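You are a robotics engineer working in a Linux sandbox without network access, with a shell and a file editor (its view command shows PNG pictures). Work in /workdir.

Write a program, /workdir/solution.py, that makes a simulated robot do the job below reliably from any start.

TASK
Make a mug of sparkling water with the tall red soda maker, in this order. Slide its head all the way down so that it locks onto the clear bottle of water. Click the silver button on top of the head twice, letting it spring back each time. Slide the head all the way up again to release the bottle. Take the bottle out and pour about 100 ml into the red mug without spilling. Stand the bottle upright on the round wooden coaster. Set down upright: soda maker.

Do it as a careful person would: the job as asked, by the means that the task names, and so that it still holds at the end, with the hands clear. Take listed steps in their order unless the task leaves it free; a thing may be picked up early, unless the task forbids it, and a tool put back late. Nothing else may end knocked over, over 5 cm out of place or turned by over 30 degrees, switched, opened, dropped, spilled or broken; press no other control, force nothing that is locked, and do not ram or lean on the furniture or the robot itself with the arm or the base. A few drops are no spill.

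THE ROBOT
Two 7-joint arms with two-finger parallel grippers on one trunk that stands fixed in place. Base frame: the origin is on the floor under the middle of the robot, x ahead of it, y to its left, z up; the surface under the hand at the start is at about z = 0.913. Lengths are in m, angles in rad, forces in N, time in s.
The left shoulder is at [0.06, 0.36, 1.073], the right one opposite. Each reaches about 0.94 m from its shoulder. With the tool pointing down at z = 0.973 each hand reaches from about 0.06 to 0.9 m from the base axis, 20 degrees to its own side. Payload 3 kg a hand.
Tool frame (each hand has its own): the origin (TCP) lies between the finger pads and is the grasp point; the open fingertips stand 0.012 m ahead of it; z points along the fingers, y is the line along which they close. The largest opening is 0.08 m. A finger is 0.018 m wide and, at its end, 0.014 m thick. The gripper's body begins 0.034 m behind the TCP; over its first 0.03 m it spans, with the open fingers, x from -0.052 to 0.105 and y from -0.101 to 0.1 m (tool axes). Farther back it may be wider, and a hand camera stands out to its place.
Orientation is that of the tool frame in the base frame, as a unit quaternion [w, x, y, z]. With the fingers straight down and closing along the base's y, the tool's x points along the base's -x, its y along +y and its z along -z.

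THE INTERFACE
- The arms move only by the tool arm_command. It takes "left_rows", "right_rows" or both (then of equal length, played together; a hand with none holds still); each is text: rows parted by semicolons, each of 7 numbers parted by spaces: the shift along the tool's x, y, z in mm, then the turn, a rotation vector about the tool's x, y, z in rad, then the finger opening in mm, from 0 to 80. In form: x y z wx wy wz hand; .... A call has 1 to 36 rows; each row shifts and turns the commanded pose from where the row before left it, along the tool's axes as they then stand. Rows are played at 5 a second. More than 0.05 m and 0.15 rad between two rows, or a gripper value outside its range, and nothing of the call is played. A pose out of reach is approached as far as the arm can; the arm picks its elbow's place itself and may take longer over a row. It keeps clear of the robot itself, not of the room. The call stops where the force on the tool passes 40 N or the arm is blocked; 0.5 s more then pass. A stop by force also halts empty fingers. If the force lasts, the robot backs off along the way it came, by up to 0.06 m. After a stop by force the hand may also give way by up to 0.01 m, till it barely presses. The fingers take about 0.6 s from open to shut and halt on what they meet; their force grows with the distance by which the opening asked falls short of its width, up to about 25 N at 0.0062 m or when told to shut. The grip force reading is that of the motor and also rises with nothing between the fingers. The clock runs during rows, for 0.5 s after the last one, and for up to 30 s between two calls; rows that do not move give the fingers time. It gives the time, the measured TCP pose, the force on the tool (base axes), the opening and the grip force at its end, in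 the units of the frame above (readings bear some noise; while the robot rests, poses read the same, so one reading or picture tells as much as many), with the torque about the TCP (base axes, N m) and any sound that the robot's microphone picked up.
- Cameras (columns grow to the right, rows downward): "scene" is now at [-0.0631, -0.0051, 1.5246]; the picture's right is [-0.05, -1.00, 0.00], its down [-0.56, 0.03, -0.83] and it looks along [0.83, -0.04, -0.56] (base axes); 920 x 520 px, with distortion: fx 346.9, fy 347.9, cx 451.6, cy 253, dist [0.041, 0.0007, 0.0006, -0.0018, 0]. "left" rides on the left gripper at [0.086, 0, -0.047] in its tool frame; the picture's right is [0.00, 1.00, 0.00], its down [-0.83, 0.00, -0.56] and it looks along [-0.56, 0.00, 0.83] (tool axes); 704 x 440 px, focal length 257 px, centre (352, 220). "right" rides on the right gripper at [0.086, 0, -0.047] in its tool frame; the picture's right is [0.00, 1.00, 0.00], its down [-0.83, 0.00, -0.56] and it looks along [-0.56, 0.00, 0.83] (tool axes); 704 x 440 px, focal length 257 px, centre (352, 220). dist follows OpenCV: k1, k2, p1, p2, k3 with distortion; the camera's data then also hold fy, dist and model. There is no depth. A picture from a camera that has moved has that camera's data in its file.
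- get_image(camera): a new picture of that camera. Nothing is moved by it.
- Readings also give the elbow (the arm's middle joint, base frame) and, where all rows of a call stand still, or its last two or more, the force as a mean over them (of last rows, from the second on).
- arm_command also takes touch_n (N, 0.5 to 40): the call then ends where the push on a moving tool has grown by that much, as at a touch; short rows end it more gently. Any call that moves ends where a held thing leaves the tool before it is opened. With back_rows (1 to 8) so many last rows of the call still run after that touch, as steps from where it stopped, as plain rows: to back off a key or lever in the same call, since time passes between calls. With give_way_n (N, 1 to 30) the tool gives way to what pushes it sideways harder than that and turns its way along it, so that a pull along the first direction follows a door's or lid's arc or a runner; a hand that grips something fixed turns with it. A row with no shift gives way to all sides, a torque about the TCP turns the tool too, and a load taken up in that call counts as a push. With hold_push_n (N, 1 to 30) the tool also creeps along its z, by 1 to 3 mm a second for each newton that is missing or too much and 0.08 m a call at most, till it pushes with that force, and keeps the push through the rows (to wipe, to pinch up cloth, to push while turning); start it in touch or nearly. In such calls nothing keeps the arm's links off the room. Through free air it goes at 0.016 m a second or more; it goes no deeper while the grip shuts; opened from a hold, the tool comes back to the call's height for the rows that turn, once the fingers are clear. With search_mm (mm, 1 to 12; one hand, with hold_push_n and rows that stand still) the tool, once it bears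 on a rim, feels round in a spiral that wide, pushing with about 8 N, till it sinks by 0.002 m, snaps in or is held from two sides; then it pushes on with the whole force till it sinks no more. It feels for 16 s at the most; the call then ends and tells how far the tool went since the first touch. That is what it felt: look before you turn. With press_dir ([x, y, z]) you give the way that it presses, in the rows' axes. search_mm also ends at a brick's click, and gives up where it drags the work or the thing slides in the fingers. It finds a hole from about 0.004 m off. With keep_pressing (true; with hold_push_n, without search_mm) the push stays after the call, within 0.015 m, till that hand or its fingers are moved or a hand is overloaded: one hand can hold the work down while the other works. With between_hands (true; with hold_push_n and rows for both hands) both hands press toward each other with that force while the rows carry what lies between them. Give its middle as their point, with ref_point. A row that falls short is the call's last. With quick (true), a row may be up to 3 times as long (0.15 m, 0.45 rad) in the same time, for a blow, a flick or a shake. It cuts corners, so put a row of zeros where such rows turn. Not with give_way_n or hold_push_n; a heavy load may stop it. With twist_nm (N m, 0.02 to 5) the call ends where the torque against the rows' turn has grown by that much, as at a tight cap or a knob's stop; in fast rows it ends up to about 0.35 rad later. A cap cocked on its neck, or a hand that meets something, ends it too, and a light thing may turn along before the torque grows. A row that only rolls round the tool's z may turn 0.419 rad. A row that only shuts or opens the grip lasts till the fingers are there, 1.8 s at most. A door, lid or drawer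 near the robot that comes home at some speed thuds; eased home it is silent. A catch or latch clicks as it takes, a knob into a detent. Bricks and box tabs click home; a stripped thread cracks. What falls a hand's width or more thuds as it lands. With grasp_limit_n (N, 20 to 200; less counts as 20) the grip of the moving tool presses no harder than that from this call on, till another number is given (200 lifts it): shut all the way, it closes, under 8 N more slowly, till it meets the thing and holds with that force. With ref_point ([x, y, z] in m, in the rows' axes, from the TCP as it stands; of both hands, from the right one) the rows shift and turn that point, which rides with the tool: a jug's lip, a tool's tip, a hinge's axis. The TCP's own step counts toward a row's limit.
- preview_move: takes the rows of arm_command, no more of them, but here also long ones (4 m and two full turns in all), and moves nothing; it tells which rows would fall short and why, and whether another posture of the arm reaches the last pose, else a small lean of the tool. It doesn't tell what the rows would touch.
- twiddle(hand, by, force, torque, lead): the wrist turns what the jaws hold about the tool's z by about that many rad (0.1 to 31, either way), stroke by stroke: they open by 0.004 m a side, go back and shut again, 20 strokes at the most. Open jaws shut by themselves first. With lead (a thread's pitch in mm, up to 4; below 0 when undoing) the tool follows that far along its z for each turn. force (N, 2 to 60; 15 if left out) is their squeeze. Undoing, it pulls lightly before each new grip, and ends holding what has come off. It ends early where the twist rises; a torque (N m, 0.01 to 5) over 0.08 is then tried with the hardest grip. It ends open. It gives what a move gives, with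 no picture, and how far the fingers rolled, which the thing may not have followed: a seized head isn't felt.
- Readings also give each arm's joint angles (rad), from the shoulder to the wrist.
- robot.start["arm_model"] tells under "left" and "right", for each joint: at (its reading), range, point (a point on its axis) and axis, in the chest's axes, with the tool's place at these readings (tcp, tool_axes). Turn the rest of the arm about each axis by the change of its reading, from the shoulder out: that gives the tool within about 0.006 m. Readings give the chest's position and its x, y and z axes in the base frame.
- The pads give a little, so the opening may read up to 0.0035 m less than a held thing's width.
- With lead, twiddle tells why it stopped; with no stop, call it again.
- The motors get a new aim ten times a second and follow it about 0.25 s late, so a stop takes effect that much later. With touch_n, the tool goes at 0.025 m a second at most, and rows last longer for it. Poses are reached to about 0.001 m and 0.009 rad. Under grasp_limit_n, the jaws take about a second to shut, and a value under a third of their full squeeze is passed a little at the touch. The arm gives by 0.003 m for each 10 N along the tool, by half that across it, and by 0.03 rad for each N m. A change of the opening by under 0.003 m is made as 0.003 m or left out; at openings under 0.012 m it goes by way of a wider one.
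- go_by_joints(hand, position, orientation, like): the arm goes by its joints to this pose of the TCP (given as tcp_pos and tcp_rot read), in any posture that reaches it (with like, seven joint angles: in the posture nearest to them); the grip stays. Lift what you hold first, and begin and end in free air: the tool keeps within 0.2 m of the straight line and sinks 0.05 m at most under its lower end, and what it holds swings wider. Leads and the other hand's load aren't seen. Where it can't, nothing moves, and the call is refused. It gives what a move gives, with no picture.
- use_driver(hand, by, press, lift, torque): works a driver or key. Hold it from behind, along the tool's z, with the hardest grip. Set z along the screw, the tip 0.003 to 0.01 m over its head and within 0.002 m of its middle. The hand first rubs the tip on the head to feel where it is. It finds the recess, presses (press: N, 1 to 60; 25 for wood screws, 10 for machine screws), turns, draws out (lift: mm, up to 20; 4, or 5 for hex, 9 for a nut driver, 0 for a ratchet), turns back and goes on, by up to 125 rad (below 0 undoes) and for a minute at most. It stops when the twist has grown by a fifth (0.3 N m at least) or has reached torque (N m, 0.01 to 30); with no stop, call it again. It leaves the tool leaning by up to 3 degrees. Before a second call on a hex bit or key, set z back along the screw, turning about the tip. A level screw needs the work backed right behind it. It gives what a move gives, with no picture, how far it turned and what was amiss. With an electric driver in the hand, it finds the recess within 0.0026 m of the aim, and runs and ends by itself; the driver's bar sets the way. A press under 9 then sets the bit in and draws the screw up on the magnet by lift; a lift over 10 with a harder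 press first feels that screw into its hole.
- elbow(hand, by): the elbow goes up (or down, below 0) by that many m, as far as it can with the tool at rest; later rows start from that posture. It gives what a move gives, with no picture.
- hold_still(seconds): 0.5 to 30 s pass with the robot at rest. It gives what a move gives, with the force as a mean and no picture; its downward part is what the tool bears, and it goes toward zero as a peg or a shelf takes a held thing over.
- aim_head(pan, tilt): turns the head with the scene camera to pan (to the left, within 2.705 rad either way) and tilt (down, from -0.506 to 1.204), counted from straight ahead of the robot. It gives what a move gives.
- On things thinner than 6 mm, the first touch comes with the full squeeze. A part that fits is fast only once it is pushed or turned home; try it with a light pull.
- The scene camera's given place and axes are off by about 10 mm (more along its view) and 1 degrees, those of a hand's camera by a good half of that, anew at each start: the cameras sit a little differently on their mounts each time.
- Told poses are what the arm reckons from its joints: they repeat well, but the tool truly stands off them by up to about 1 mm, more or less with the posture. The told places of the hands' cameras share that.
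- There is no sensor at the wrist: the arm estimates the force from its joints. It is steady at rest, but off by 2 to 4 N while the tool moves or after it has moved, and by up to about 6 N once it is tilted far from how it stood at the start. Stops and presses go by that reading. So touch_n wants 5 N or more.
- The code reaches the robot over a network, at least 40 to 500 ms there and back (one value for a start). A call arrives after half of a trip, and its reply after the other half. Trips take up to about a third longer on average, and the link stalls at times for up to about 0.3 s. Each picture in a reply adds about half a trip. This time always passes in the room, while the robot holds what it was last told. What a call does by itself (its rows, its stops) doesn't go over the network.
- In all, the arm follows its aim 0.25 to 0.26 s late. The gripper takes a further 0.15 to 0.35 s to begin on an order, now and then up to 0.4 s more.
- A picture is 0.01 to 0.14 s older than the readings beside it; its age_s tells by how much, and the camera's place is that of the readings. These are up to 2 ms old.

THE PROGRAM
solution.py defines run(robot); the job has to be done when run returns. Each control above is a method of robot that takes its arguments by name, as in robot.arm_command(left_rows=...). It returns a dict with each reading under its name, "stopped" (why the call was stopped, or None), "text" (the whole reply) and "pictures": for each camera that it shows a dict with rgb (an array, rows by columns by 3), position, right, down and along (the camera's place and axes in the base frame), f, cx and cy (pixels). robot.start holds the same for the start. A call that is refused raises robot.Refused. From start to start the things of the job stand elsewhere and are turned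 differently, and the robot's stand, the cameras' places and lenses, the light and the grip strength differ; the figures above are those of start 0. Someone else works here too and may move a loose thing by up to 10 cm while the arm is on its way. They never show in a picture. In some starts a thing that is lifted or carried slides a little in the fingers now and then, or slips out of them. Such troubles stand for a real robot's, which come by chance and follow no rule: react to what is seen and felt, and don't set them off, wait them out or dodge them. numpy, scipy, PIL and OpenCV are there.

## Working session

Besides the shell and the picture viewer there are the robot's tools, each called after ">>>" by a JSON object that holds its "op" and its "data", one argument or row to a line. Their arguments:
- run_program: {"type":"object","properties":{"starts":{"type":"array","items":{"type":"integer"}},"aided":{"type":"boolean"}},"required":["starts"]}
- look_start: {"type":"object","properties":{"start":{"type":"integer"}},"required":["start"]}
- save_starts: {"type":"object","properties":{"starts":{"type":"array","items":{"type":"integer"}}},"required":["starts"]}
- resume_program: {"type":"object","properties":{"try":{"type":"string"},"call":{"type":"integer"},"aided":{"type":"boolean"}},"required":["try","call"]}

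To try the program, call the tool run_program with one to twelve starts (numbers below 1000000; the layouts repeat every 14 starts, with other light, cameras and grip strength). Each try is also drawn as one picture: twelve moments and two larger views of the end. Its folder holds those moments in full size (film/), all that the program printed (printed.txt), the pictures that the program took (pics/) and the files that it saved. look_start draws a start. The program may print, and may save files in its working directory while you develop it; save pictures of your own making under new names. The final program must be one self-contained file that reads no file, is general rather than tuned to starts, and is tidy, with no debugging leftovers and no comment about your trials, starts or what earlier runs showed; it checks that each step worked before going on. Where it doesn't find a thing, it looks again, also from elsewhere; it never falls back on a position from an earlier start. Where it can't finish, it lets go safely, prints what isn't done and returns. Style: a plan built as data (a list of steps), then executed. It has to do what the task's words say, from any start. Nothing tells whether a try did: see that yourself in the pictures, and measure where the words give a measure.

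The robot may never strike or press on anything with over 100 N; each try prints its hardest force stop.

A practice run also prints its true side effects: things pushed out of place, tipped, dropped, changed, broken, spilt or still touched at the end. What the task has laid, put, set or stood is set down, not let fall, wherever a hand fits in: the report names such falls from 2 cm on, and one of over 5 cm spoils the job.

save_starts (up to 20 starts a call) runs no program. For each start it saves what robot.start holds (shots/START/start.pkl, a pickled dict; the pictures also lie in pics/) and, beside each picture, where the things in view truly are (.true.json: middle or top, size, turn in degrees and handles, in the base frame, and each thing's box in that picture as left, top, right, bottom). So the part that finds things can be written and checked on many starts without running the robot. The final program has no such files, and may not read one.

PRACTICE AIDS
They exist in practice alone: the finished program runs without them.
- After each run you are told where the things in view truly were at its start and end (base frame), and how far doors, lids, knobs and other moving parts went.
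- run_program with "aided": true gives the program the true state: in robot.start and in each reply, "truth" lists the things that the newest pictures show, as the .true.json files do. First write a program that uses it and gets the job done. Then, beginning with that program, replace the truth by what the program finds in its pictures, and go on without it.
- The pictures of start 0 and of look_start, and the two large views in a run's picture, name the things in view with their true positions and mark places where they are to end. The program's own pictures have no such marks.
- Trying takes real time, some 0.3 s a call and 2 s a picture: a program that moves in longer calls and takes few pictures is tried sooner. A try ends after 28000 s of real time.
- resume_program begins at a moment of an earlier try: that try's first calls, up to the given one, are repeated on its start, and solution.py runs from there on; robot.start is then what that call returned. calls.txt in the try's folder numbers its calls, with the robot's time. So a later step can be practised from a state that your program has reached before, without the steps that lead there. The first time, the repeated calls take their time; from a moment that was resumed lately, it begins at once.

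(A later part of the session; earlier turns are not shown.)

```bash
cd /workdir; ls; ls dev runs; cat solution.py; cat dev/kin.py dev/lib.py dev/geo.py dev/reach.py
```

```text
dev
pics
runs
shots
solution.py
start0
dev:
__pycache__
geo.py
kin.py
lib.py
m0.png
m1.png
m2.png
m3.png
mont.py
pp.sh
reach.py
summ.py
v.png
v2.png
z.png
z.py

runs:
002_start2
003_start2
004_start2
005_start7
006_start7
007_start7
008_start7
009_start0
009_start1
009_start10
009_start11
009_start12
009_start2
009_start3
009_start4
009_start5
009_start6
009_start8
009_start9
import sys; sys.path.insert(0,'/workdir/dev')
from lib import *
from reach import heading, pour
def run(robot):
    b=Bot(robot); h='left'
    log=[]
    b.show=lambda *a:None
    def get(n):
        l=[t for t in b.last['truth'] if t['name']==n]
        return min(l,key=lambda t:t['centre'][0]) if l else None
    seen={}
    def note(tag):
        l=b.last; p,R=b.pose(h)
        for n in ['mug','coaster','soda maker button']:
            t=get(n)
            if t and n in seen and np.abs(np.array(t['centre'])-seen[n]).max()>0.002: print('MOVED',tag,l['t'],n,seen[n],t['centre'])
            if t: seen[n]=np.array(t['centre'])
        t=get('soda maker bottle')
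        rel=R.T@(np.array(t['centre'])-p) if t else None
        extra=[x[:200] for x in l['text'].split('\n') if not x.startswith(('t:','left_','right_','chest','head pan','left joints','right joints'))]
        if tag.startswith('c') or extra: print(tag,l['t'],None if rel is None else np.round(rel*1000),t and t['tilt'],l[h+'_finger_gap'],l[h+'_gripper_force'],extra)
    def mv(tag,*a,**k): b.move(h,*a,**k); note(tag)
    note('s')
    c=np.array(get('soda maker bottle')['centre']); c[2]=0
    g=max(-10,heading(c,least=22))
    b.joints(h,c+[-0.2,0,1.33],tool(g,0),like=[0.7,0.3,-0.3,1.8,-2.4,0.6,-0.4]); note('j')
    mv('a',c+[-0.12,0,1.142],tool(g,0))
    c=np.array(get('soda maker bottle')['centre']); c[2]=0
    mv('a',c+[-0.03,0,1.142]); mv('a',c+[-0.003,0,1.142],step=0.006)
    b.grip(h,0); note('cgrip')
    mv('clift',c+[-0.003,0,1.147],step=0.003)
    mv('cout',c+[-0.13,0,1.147],step=0.015)
    mv('cup',c+[-0.15,0.02,1.24],step=0.02)
    m=seen['mug'][:2]; y=heading(m,0.38,35)
    mv('cmug',*pour(m,y,0,.12,1.25,0),step=0.025)
    mv('c45',*pour(m,y,45,.05,1.18,8),step=0.02,rstep=0.08)
    mv('c70',*pour(m,y,70,.01,1.07,15),step=0.02,rstep=0.05)
    b.last=robot.hold_still(seconds=8); note('chold')
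    mv('c45',*pour(m,y,45,.05,1.18,8),step=0.02,rstep=0.08)
    mv('c0',*pour(m,y,0,.12,1.25,0),step=0.02,rstep=0.08)
    k=seen['coaster'][:2]; R=tool(heading(k,0.38),0)
    mv('ccoa',np.r_[k,1.24],R,step=0.025); k=seen['coaster'][:2]
    mv('clow',np.r_[k,1.14],R); mv('cdown',np.r_[k,1.127],step=0.003)
    b.grip(h,80); mv('b',np.r_[k,1.128]-R[:,2]*0.06)
import numpy as np, pickle
from scipy.spatial.transform import Rotation as Rot
from scipy.optimize import least_squares
S=pickle.load(open('/workdir/shots/0/start.pkl','rb'))
def rod(a,t):
    K=np.array([[0,-a[2],a[1]],[a[2],0,-a[0]],[-a[1],a[0],0]])
    return np.eye(3)+np.sin(t)*K+(1-np.cos(t))*K@K
class Arm:
    def __init__(s,side,st=S):
        m=st['arm_model'][side]; c=np.array(st['chest position'])
        s.at=np.array(m['at']); s.rng=np.array(m['range']); s.pt=np.array(m['point'])+c
        s.ax=np.array(m['axis']); s.ax/=np.linalg.norm(s.ax,axis=1)[:,None]; s.tcp=np.array(m['tcp'])+c; s.R=np.array(m['tool_axes']).T
    def fk(s,q):
        R=np.eye(3); t=np.zeros(3); P=[];A=[]
        for i in range(7):
            P.append(R@s.pt[i]+t); A.append(R@s.ax[i])
            Q=rod(s.ax[i],q[i]-s.at[i]); t=t+R@(s.pt[i]-Q@s.pt[i]); R=R@Q
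        return R@s.tcp+t,R@s.R,np.array(P),np.array(A)
    def ik(s,p,R,q0,n=60,m=0.05):
        q=np.array(q0,float)
        for k in range(n):
            pp,RR,P,A=s.fk(q)
            e=np.r_[p-pp,0.3*Rot.from_matrix(R@RR.T).as_rotvec()]
            if np.linalg.norm(e)<2e-4: return q
            J=np.vstack([np.cross(A,pp-P).T,0.3*A.T])
            free=np.ones(7,bool)
            for _ in range(3):
                Jf=J*free
                dq=Jf.T@np.linalg.solve(Jf@Jf.T+4e-4*np.eye(6),e)
                bad=((q+dq<s.rng[:,0]+m)|(q+dq>s.rng[:,1]-m))&free
                if not bad.any():break
                free&=~bad
            dq*=min(1,0.4/np.abs(dq).max()) if np.abs(dq).max()>0 else 1
            q=np.clip(q+dq,s.rng[:,0]+m,s.rng[:,1]-m)
        return None
    def margin(s,q): return np.minimum(q-s.rng[:,0],s.rng[:,1]-q).min()
def tool(yaw,pitch,roll=0):
    "pitch: below horizontal; roll 0: camera on top"
    y,p=np.radians([yaw,pitch])
    z=np.array([np.cos(y)*np.cos(p),np.sin(y)*np.cos(p),-np.sin(p)])
    x=np.array([np.cos(y)*np.sin(p),np.sin(y)*np.sin(p),np.cos(p)])
    return np.c_[x,np.cross(z,x),z]@rod([0,0,1],np.radians(roll))
if __name__=='__main__':
    np.set_printoptions(precision=2,suppress=True,linewidth=200)
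    rng=np.random.default_rng(0)
    for side in ['left','right']:
        a=Arm(side)
        print(side, a.fk(np.zeros(7))[2], a.fk(np.zeros(7))[3],a.fk(np.zeros(7))[:2])
    for side in ['left','right']:
      a=Arm(side)
      for p,o in [((.78,-.17,1.12),(0,0,0)),((.78,-.17,1.12),(0,0,180)),((.83,-.02,1.12),(0,0,0)),((.83,.08,1.12),(0,0,0)),((.78,.23,1.12),(0,0,0))]:
        sols=[]
        for k in range(30):
            q=a.ik(np.array(p),tool(*o),rng.uniform(a.rng[:,0],a.rng[:,1]))
            if q is not None: sols.append(q)
        sols.sort(key=lambda q:-a.margin(q))
        print(side,p,o,len(sols))
        for q in sols[:4]: print('    ',q,round(a.margin(q),2),a.fk(q)[2][3])
import numpy as np, pickle, cv2, sys
from scipy.spatial.transform import Rotation as Rot
sys.path.insert(0,'/workdir/dev')
from kin import Arm, tool, rod
np.set_printoptions(precision=4,suppress=True,linewidth=200)
def q2R(q): return Rot.from_quat([q[1],q[2],q[3],q[0]]).as_matrix()
def R2q(R):
    q=Rot.from_matrix(R).as_quat(); return [float(q[3]),float(q[0]),float(q[1]),float(q[2])]
class Bot:
    def __init__(s,robot):
        s.r=robot; s.last=robot.start; s.n=0
        s.gap={h:80 for h in('left','right')}; s.cmd={h:s.pose(h) for h in s.gap}
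    def pose(s,h): return np.array(s.last[h+'_tcp_pos']),q2R(s.last[h+'_tcp_rot'])
    def show(s,h,tag=''):
        l=s.last
        print(tag,'t',l['t'],h,l[h+'_tcp_pos'],l[h+'_tcp_rot'],'F',l[h+'_force'],'T',l[h+'_ft_torque'],'gap',l[h+'_finger_gap'],l[h+'_gripper_force'],'q',l[h+'_joint angles'],'stop',l['stopped'], [x for x in l['text'].split('\n') if not x.startswith(('t:','left_','right_','chest','head pan','left joints','right joints'))])
    def rows(s,h,p,R,step,rstep,gap,start=None):
        p0,R0=start or s.cmd[h]
        w=Rot.from_matrix(R0.T@R).as_rotvec()
        n=max(1,int(np.ceil(max(np.linalg.norm(p-p0)/step,np.linalg.norm(w)/rstep))))
        out=[]
        for i in range(n):
            Ri=R0@Rot.from_rotvec(w*i/n).as_matrix()
            out.append(np.r_[Ri.T@(p-p0)/n*1000,w/n,gap])
        return out
    def play(s,h,rows,**kw):
        for i in range(0,len(rows),36):
            s.last=s.r.arm_command(**{h+'_rows':'; '.join(' '.join('%.4f'%v for v in r) for r in rows[i:i+36])},**kw)
            if s.last['stopped']: break
        return s.last
    def move(s,h,p,R=None,step=0.03,rstep=0.12,gap=None,tag='move',**kw):
        if gap is not None: s.gap[h]=gap
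        if R is None: R=s.cmd[h][1]
        s.play(h,s.rows(h,np.array(p,float),R,step,rstep,s.gap[h]),**kw); s.cmd[h]=s.pose(h) if s.last['stopped'] else (np.array(p,float),R); s.show(h,tag); return s.last
    def grip(s,h,gap,n=1,**kw):
        s.gap[h]=gap; s.play(h,[np.r_[np.zeros(6),gap]]*n,**kw); s.show(h,'grip')
    def joints(s,h,p,R,like=None):
        kw={} if like is None else {'like':[float(x) for x in like]}
        s.last=s.r.go_by_joints(hand=h,position=[float(x) for x in p],orientation=R2q(R),**kw); s.cmd[h]=(np.array(p,float),R); s.show(h,'joints')
    def pic(s,cam,name):
        p=s.r.get_image(camera=cam)['pictures'][cam]
        pickle.dump(p,open(name+'.pkl','wb')); cv2.imwrite(name+'.png',p['rgb'][:,:,::-1]); return p
def look(cam_pos,target,roll=0):
    "tool pose that puts the hand camera at cam_pos looking at target, picture upright"
    a=np.array(target,float)-cam_pos; a/=np.linalg.norm(a)
    r=np.cross(a,[0,0,1]); r/=np.linalg.norm(r); d=np.cross(a,r)
    C=np.c_[r,d,a]@rod([0,0,1],np.radians(roll))
    Ct=np.array([[0,1,0],[-0.8263,0,-0.5633],[-0.5633,0,0.8263]]).T
    R=C@Ct.T
    return np.array(cam_pos)-R@[0.086,0,-0.047],R
def best(side,p,R,n=25,near=None):
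    a=Arm(side); rng=np.random.default_rng(0); out=[]
    for k in range(n):
        q=a.ik(p,R,rng.uniform(a.rng[:,0],a.rng[:,1])*[.4,.5,.4,1,1,1,1])
        if q is not None and abs(q[0])<1.7 and abs(q[2])<1.7: out.append(q)
    out.sort(key=lambda q:-min(a.margin(q),0.4)-a.fk(q)[2][3][2])
    return out[0] if out else None

def tr(b,cam='scene',pre=('soda','mug','coaster')):
    r=b.r.get_image(camera=cam)
    for t in r.get('truth',[]):
        if t['name'].startswith(pre): print('   ',{k:v for k,v in t.items() if k not in('box','moves','axis','shut_open')})
import numpy as np,cv2,pickle,json
def load(path):
    if path.endswith('.pkl'): return pickle.load(open(path,'rb'))
    p=json.load(open(path.replace('.png','.json')))
    p={k:(np.array(v) if isinstance(v,list) else v) for k,v in p.items()}
    p['rgb']=cv2.imread(path)[:,:,::-1].copy(); return p
def proj(p,X):
    d=np.asarray(X,float)-p['position']; z=d@p['along']; x=d@p['right']/z; y=d@p['down']/z
    if 'dist' in p:
        k1,k2,p1,p2,k3=p['dist']; r2=x*x+y*y; k=1+k1*r2+k2*r2**2+k3*r2**3
        x,y=x*k+2*p1*x*y+p2*(r2+2*x*x), y*k+p1*(r2+2*y*y)+2*p2*x*y
    return np.stack([p['f']*x+p['cx'],p.get('fy',p['f'])*y+p['cy']],-1)
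def axial(p,c,z0,z1,w,res,gain=1.0,grid=True):
    "silhouette view: column = distance of the ray from the axis, row = height at closest approach"
    c=np.array(c[:2]); d=c-p['position'][:2]; D=np.linalg.norm(d); e=d/D; n=np.array([e[1],-e[0]])
    r=np.arange(-w,w,res); z=np.arange(z1,z0,-res)
    s=r/D; co=np.sqrt(1-s*s)
    xy=p['position'][:2]+(D*co)[:,None]*(co[:,None]*e+s[:,None]*n)
    X=np.concatenate([np.broadcast_to(xy,(len(z),len(r),2)),np.broadcast_to(z[:,None,None],(len(z),len(r),1))],-1)
    uv=(proj(p,X)-0.5).astype(np.float32)
    im=cv2.remap(p['rgb'][:,:,::-1].copy(),uv[...,0],uv[...,1],cv2.INTER_CUBIC)
    im=(255*np.clip(im/255*gain,0,1)**0.7).astype(np.uint8)
    if grid:
        for zz in np.arange(np.ceil(z0*100),z1*100):
            y=int((z1-zz/100)/res); cv2.line(im,(0,y),(8,y),(0,255,255),1); cv2.putText(im,'%d'%(zz*10),(10,y+4),0,0.35,(0,255,255))
            for rr in np.arange(-int(w*100),w*100):
                cv2.circle(im,(int((rr/100+w)/res),y),0,(0,255,0) if rr else (255,255,0),2 if rr==0 else 1)
    return im
import sys; sys.path.insert(0,'/workdir/dev')
from lib import *
import json
def layout(i):
    th=[]
    for c in ['scene','left','right']: th+=json.load(open(f'/workdir/shots/{i}/pics/000_{c}.true.json'))['things']
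    g=lambda n:[np.array(t['centre'][:2]) for t in th if t['name']==n]
    return g('soda maker bottle')[0],min(g('mug'),key=lambda p:p[0]),g('coaster')[0]
SH=np.array([0.06,0.36])
def heading(p,W=0.34,least=27):
    d=p[:2]-SH; D=np.linalg.norm(d)
    g=np.degrees(np.arccos(np.clip((D*D+0.207**2-W*W)/(2*D*0.207),-1,1)))
    return np.degrees(np.arctan2(d[1],d[0]))+max(g,least)
A=Arm('left')
def follow(q,poses):
    worst=(9,0); lowel=9; p0,R0=A.fk(q)[:2]
    for p,R in poses:
        w=Rot.from_matrix(R0.T@R).as_rotvec(); n=int(max(np.linalg.norm(p-p0)/0.03,np.linalg.norm(w)/0.1))+1
        for k in range(1,n+1):
            q=A.ik(p0+(p-p0)*k/n,R0@Rot.from_rotvec(w*k/n).as_matrix(),q,m=0.0)
            if q is None: return None,None
            m=np.minimum(q-A.rng[:,0],A.rng[:,1]-q); worst=min(worst,(round(float(m.min()),2),int(m.argmin())+1))
        p0,R0=p,R
    return q,worst
def pour(m,yaw,tilt,back,z,al):
    R0=tool(yaw,0); f=R0[:,2]; r=R0[:,1]; T=rod(f,np.radians(tilt))
    return np.r_[m,z]-r*back-T@R0@[0.012,0.023,0],T@rod([0,0,1],np.radians(-al))@R0
if __name__=='__main__':
  np.set_printoptions(precision=2)
  for i in range(14):
    c,m,k=layout(i); P=lambda dx,z:np.r_[c+[dx,0],z]
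    g=max(0,heading(c,least=22))
    q=A.ik(P(-0.2,1.33),tool(g,0),[0.34,-0.2,0.29,2.0,-1.9,0.66,-1.1])
    print(i,c,m,k,'yaws',round(g),round(heading(m)),round(heading(k)))
    for name,poses in [('head',[(P(-.072,1.3),tool(g,0)),(P(-.072,1.2),tool(g,0)),(P(-.072,1.26),tool(g,0)),(P(0,1.23),tool(g,30)),(P(-.11,1.24),tool(g,0)),(P(-.11,1.16),tool(g,0))]),
        ('grasp',[(P(0,1.142),tool(g,0))]),('out',[(P(-.13,1.147),tool(g,0)),(P(-.15,1.24),tool(g,0))]),
        ('pour',[pour(m,heading(m),0,.12,1.25,0),pour(m,heading(m),45,.05,1.18,8),pour(m,heading(m),88,.005,1.045,15)]),
        ('place',[pour(m,heading(m),45,.05,1.18,8),pour(m,heading(m),0,.12,1.25,0),(np.r_[k,1.24],tool(heading(k),0)),(np.r_[k,1.128],tool(heading(k),0))]),
        ('back',[(np.r_[k,1.128]-tool(heading(k),0)[:,2]*.06,tool(heading(k),0))])]:
        q,w=follow(q,poses)
        if q is None: print('   ',name,'FAIL'); break
        if w[0]<0.35 or i in(3,8): print('   ',name,w,q,'wrist',A.fk(q)[2][4])
```

View /workdir/start0/pics/000_scene.png

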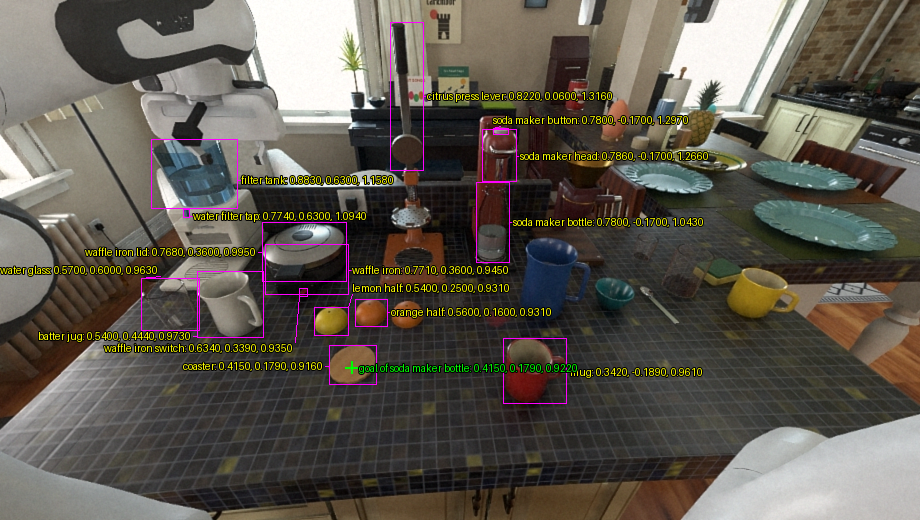

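```bash
cd /workdir; cat dev/mont.py; python dev/mont.py dev/m0.png 3 0.66 $(for i in 0 1 2 3 4 5 6 7 8 9 10 11; do echo shots/$i/pics/000_scene.png; done); ls runs/002_start2 runs/003_start2 runs/004_start2 runs/006_start7 runs/007_start7 runs/008_start7 runs/009_start0; cat shots/0/pics/000_scene.true.json | head -c 3000
```

```text
import sys,cv2,numpy as np
# mont.py out cols scale files...
out,cols,sc=sys.argv[1],int(sys.argv[2]),float(sys.argv[3])
ims=[cv2.imread(f) for f in sys.argv[4:]]
H=max(i.shape[0] for i in ims);W=max(i.shape[1] for i in ims)
ims=[cv2.resize(cv2.copyMakeBorder(i,0,H-i.shape[0],0,W-i.shape[1],cv2.BORDER_CONSTANT),None,fx=sc,fy=sc,interpolation=cv2.INTER_CUBIC if sc>1 else cv2.INTER_AREA) for i in ims]
while len(ims)%cols: ims.append(ims[0]*0)
cv2.imwrite(out,np.vstack([np.hstack(ims[i:i+cols]) for i in range(0,len(ims),cols)]))
runs/002_start2:
a0.pkl
a0.png
a1.pkl
a1.png
a2.pkl
a2.png
a3.pkl
a3.png
a4.pkl
a4.png
a5.pkl
a5.png
calls.txt
film
film.png
pics
printed.txt
s3.pkl
s3.png
solution.py

runs/003_start2:
a0.pkl
a0.png
a1.pkl
a1.png
a2.pkl
a2.png
a3.pkl
a3.png
calls.txt
film
film.png
l1.pkl
l1.png
l3.pkl
l3.png
pics
printed.txt
solution.py

runs/004_start2:
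a1.pkl
a1.png
a2.pkl
a2.png
a3.pkl
a3.png
a4.pkl
a4.png
a5.pkl
a5.png
calls.txt
film
film.png
l0.pkl
l0.png
l1.pkl
l1.png
pics
printed.txt
solution.py

runs/006_start7:
a1.pkl
a1.png
a3.pkl
a3.png
calls.txt
film
film.png
l0.pkl
l0.png
l1.pkl
l1.png
l2.pkl
l2.png
l3.pkl
l3.png
pics
printed.txt
self.pkl
self.png
solution.py

runs/007_start7:
calls.txt
e0.pkl
e0.png
e1.pkl
e1.png
film
film.png
l0.pkl
l0.png
l70.pkl
l70.png
l76.pkl
l76.png
l79.pkl
l79.png
l81.pkl
l81.png
l82.pkl
l82.png
l83.pkl
l83.png
l84.pkl
l84.png
l85.pkl
l85.png
l86.pkl
l86.png
p70.pkl
p70.png
p76.pkl
p76.png
p79.pkl
p79.png
p81.pkl
p81.png
p82.pkl
p82.png
p83.pkl
p83.png
p84.pkl
p84.png
p85.pkl
p85.png
p86.pkl
p86.png
pics
printed.txt
q76.pkl
q76.png
q79.pkl
q79.png
q81.pkl
q81.png
q82.pkl
q82.png
q83.pkl
q83.png
q84.pkl
q84.png
q85.pkl
q85.png
q86.pkl
q86.png
s70.pkl
s70.png
solution.py

runs/008_start7:
al0.pkl
al0.png
al15.pkl
al15.png
al25.pkl
al25.png
al35.pkl
al35.png
al45.pkl
al45.png
al55.pkl
al55.png
calls.txt
film
film.png
pics
printed.txt
solution.py

runs/009_start0:
calls.txt
film
film.png
pics
printed.txt
solution.py
{"time_s": 0.0, "things": [{"name": "soda maker head", "centre": [0.786, -0.17, 1.266], "handles": [[0.708, -0.17, 1.268]], "moves": "slides", "axis": [0.0, 0.0, -1.0], "now": 0.0, "shut_open": [0.0, 0.083], "box": [482, 129, 516, 181]}, {"name": "soda maker button", "centre": [0.78, -0.17, 1.297], "handles": [[0.78, -0.17, 1.301]], "moves": "slides", "axis": [0.0, 0.0, -1.0], "now": -0.0, "shut_open": [0.0, 0.004], "box": [493, 128, 508, 134]}, {"name": "soda maker bottle", "centre": [0.78, -0.17, 1.043], "size": [0.084, 0.08, 0.22], "yaw": -90.0, "tilt": 0, "foot_top_z": [0.933, 1.153], "box": [476, 182, 509, 262]}, {"name": "mug", "centre": [0.342, -0.189, 0.961], "size":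 [0.117, 0.084, 0.095], "yaw": -87.0, "tilt": 0, "foot_top_z": [0.913, 1.008], "box": [503, 338, 566, 403]}, {"name": "coaster", "centre": [0.415, 0.179, 0.916], "size": [0.096, 0.096, 0.006], "yaw": -32.0, "tilt": 0, "foot_top_z": [0.913, 0.919], "box": [329, 345, 376, 384]}, {"name": "batter jug", "centre": [0.54, 0.444, 0.973], "size": [0.133, 0.09, 0.121], "yaw": -120.0, "tilt": 0, "foot_top_z": [0.913, 1.034], "box": [197, 271, 263, 337]}, {"name": "waffle iron lid", "centre": [0.768, 0.36, 0.995], "handles": [[0.632, 0.36, 0.991]], "moves": "turns", "axis": [0.0, 1.0, 0.0], "pivot": [0.888, 0.36, 0.985], "now": -0.0, "shut_open": [0.0, 100.0], "box": [262, 222, 346, 281]}, {"name": "waffle iron switch", "centre": [0.634, 0.339, 0.935], "handles": [[0.629, 0.341, 0.935]], "moves": "turns", "axis": [0.0, 0.0, 1.0], "pivot": [0.645, 0.335, 0.935], "now": 0.0, "shut_open": [0.0, 38.0], "box": [299, 288, 307, 296]}, {"name": "citrus press lever", "centre": [0.822, 0.06, 1.316], "handles": [[0.796, 0.06, 1.468]], "moves": "turns", "axis": [0.0, -1.0, 0.0], "pivot": [0.882, 0.06, 1.147], "now": -75.0, "shut_open": [-75.0, 0.0], "box": [390, 22, 423, 170]}, {"name": "lemon half", "centre": [0.54, 0.25, 0.931], "size": [0.076, 0.076, 0.036], "yaw": -90.0, "tilt": 0, "foot_top_z": [0.913, 0.949], "box": [314, 307, 348, 335]}, {"name": "water filter tap", "centre": [0.774, 0.63, 1.094], "handles": [[0.776, 0.63, 1.099]], "moves": "turns", "axis": [0.0, -1.0, 0.0], "pivot": [0.77, 0.63, 1.083], "now": -0.0, "shut_open": [0.0, 38.0], "box": [183, 209, 189, 217]}, {"name": "waffle iron", "centre": [0.771, 0.36, 0.945], "size": [0.21, 0.253, 0.063], "yaw": -90.0, "tilt": 0, "foot_top_z": [0.913, 0.976], "box": [265, 244, 348, 294]}, {"name": "water glass", "centre": [0.57, 0.6, 0.963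], "size": [0.072, 0.072, 0.1], "yaw": -90.0, "tilt": 0, "foot_top_z": [0.913, 1.013], "box": [141, 278, 199, 330]}, {"name": "orange half", "centre": [0.56, 0.16, 0.931], "size": [0.076, 0.076, 0.036], "yaw": -90.0, "tilt": 0, "foot_top_z": [0.913, 0.949], "box": [355, 299, 387, 326]}, {"name": "filter tank", "centre": [0.883, 0.63, 1.158], "size": [0.132, 0.131, 0.15], "yaw": -90.0, "tilt": 0, "foot_top_z": [1.083, 1.233], "box": [151, 139, 237, 208]}]}
```

View /workdir/dev/m0.png

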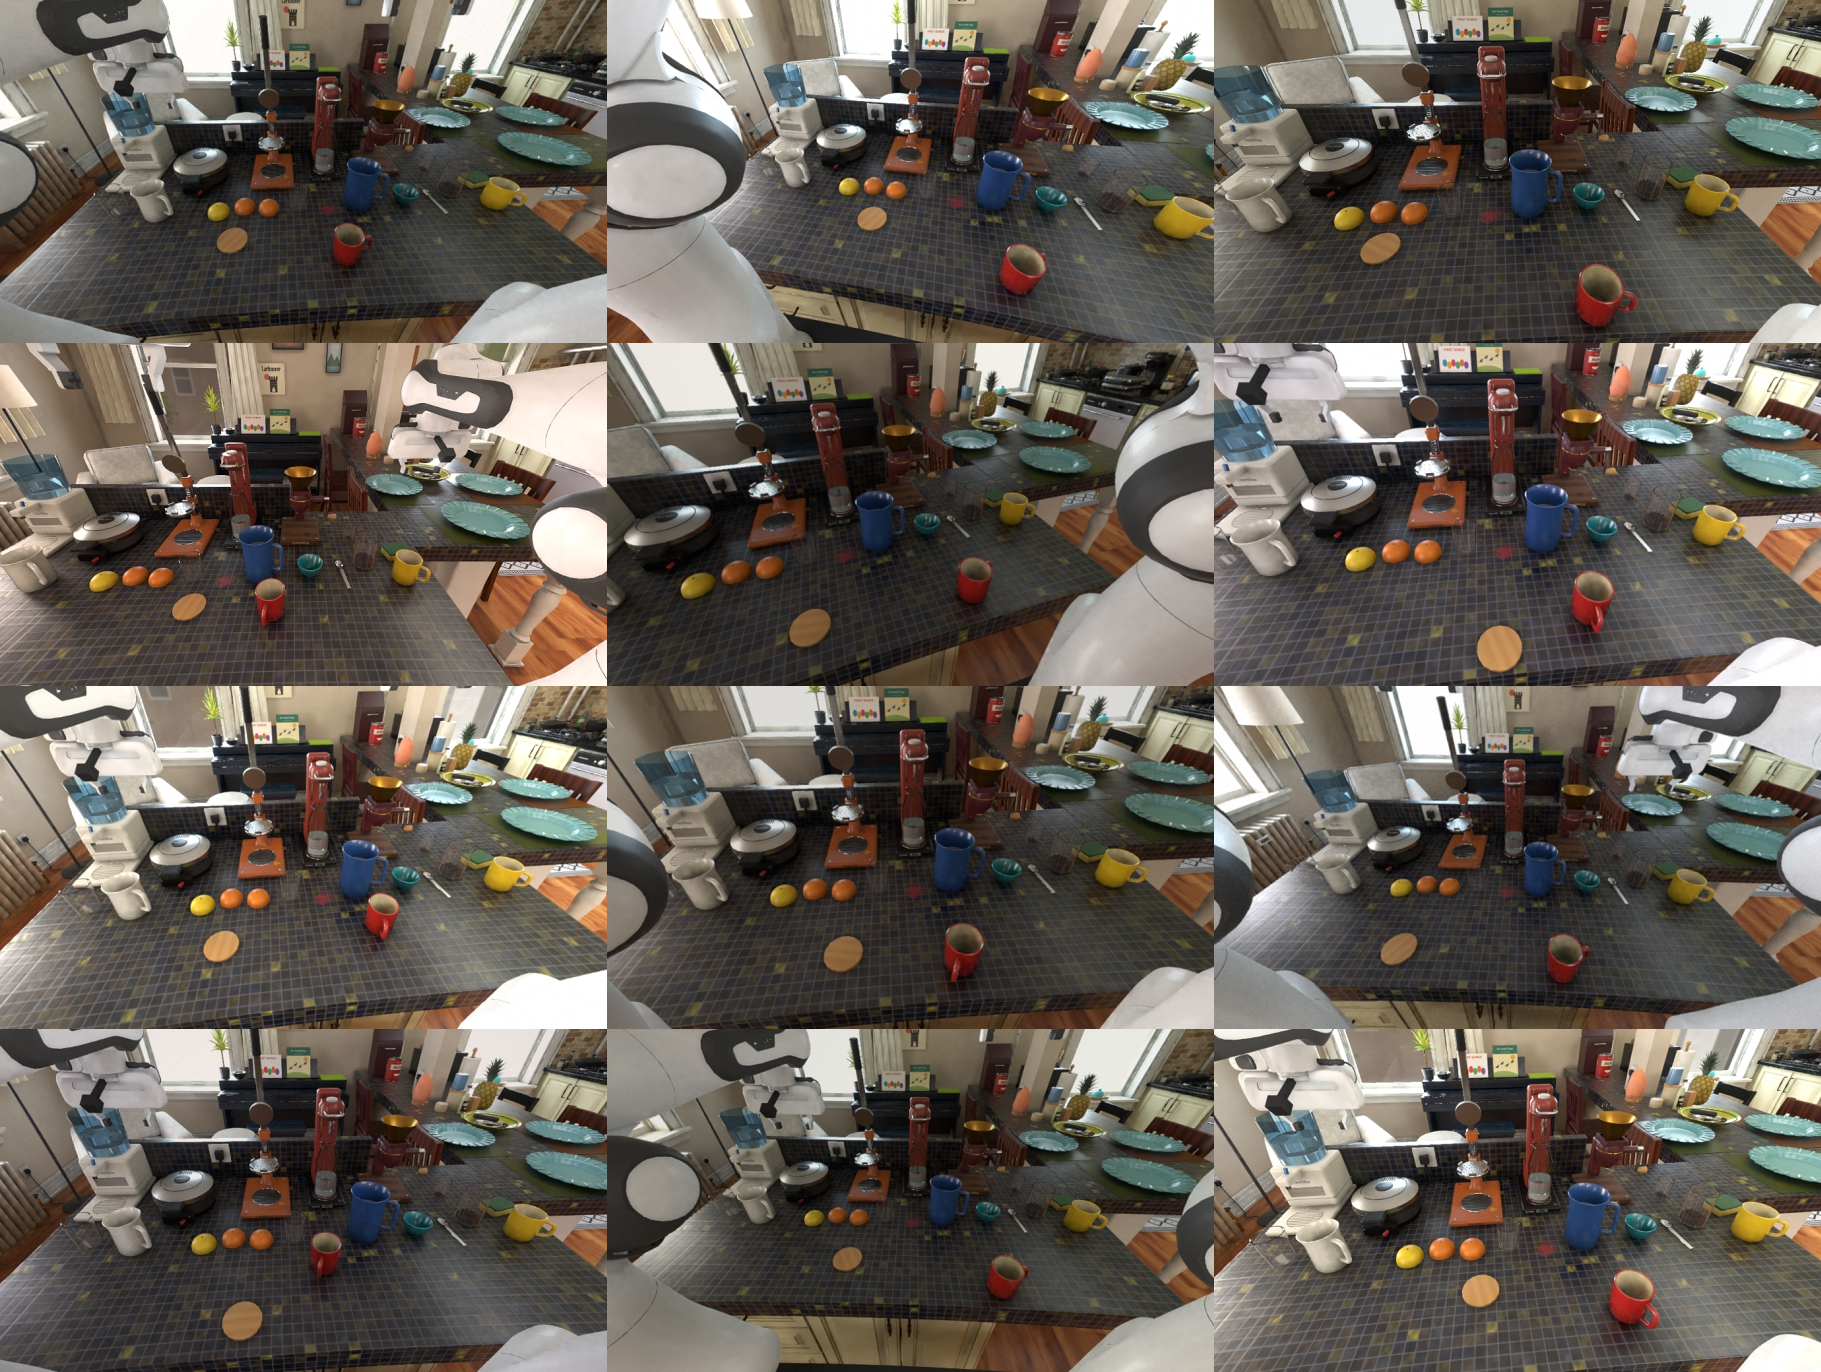

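```bash
cd /workdir; python dev/mont.py dev/m1.png 2 1.3 runs/006_start7/l0.png runs/006_start7/l1.png runs/006_start7/l2.png runs/006_start7/l3.png runs/007_start7/l70.png runs/007_start7/l85.png; python dev/mont.py dev/m2.png 3 0.9 runs/002_start2/a?.png runs/008_start7/al0.png runs/008_start7/al15.png runs/008_start7/al25.png; cat runs/006_start7/solution.py
```

```text
import sys; sys.path.insert(0,'/workdir/dev')
from lib import *
def run(robot):
    b=Bot(robot)
    T={t['name']:t for t in robot.start['truth']}
    c=np.array(T['soda maker bottle']['centre']); c[2]=0
    m=np.array(T['mug']['centre']); m[2]=0
    b.move('right',[0.3,-0.16,1.5],tool(0,125)@rod([0,0,1],np.pi)); b.pic('right','self')
    p,R=look(c+[-0.03,-0.25,1.30],c+[-0.03,0,1.2]); b.joints('right',p,R,best('right',p,R))
    h='left'
    b.joints(h,c+[-0.2,0,1.33],tool(0,0),like=[0.7,0.3,-0.3,1.8,-2.4,0.6,-0.4])
    b.move(h,c+[-0.12,0,1.141],tool(0,0)); b.pic('left','l0')
    b.move(h,c+[-0.03,0,1.141]);
    b.move(h,c+[0.0,0,1.141],step=0.004,touch_n=6); b.pic('left','l1'); b.pic('right','a1')
    b.grip(h,0); b.pic('left','l2'); tr(b,'right')
    b.move(h,c+[0.0,0,1.147],step=0.003); tr(b,'right')
    b.move(h,c+[-0.12,0,1.147],step=0.01); b.pic('left','l3'); b.pic('right','a3'); tr(b,'right')
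    b.move(h,c+[-0.34,0.02,1.147],tool(-20,0),step=0.02)
    tr(b,'scene')
```

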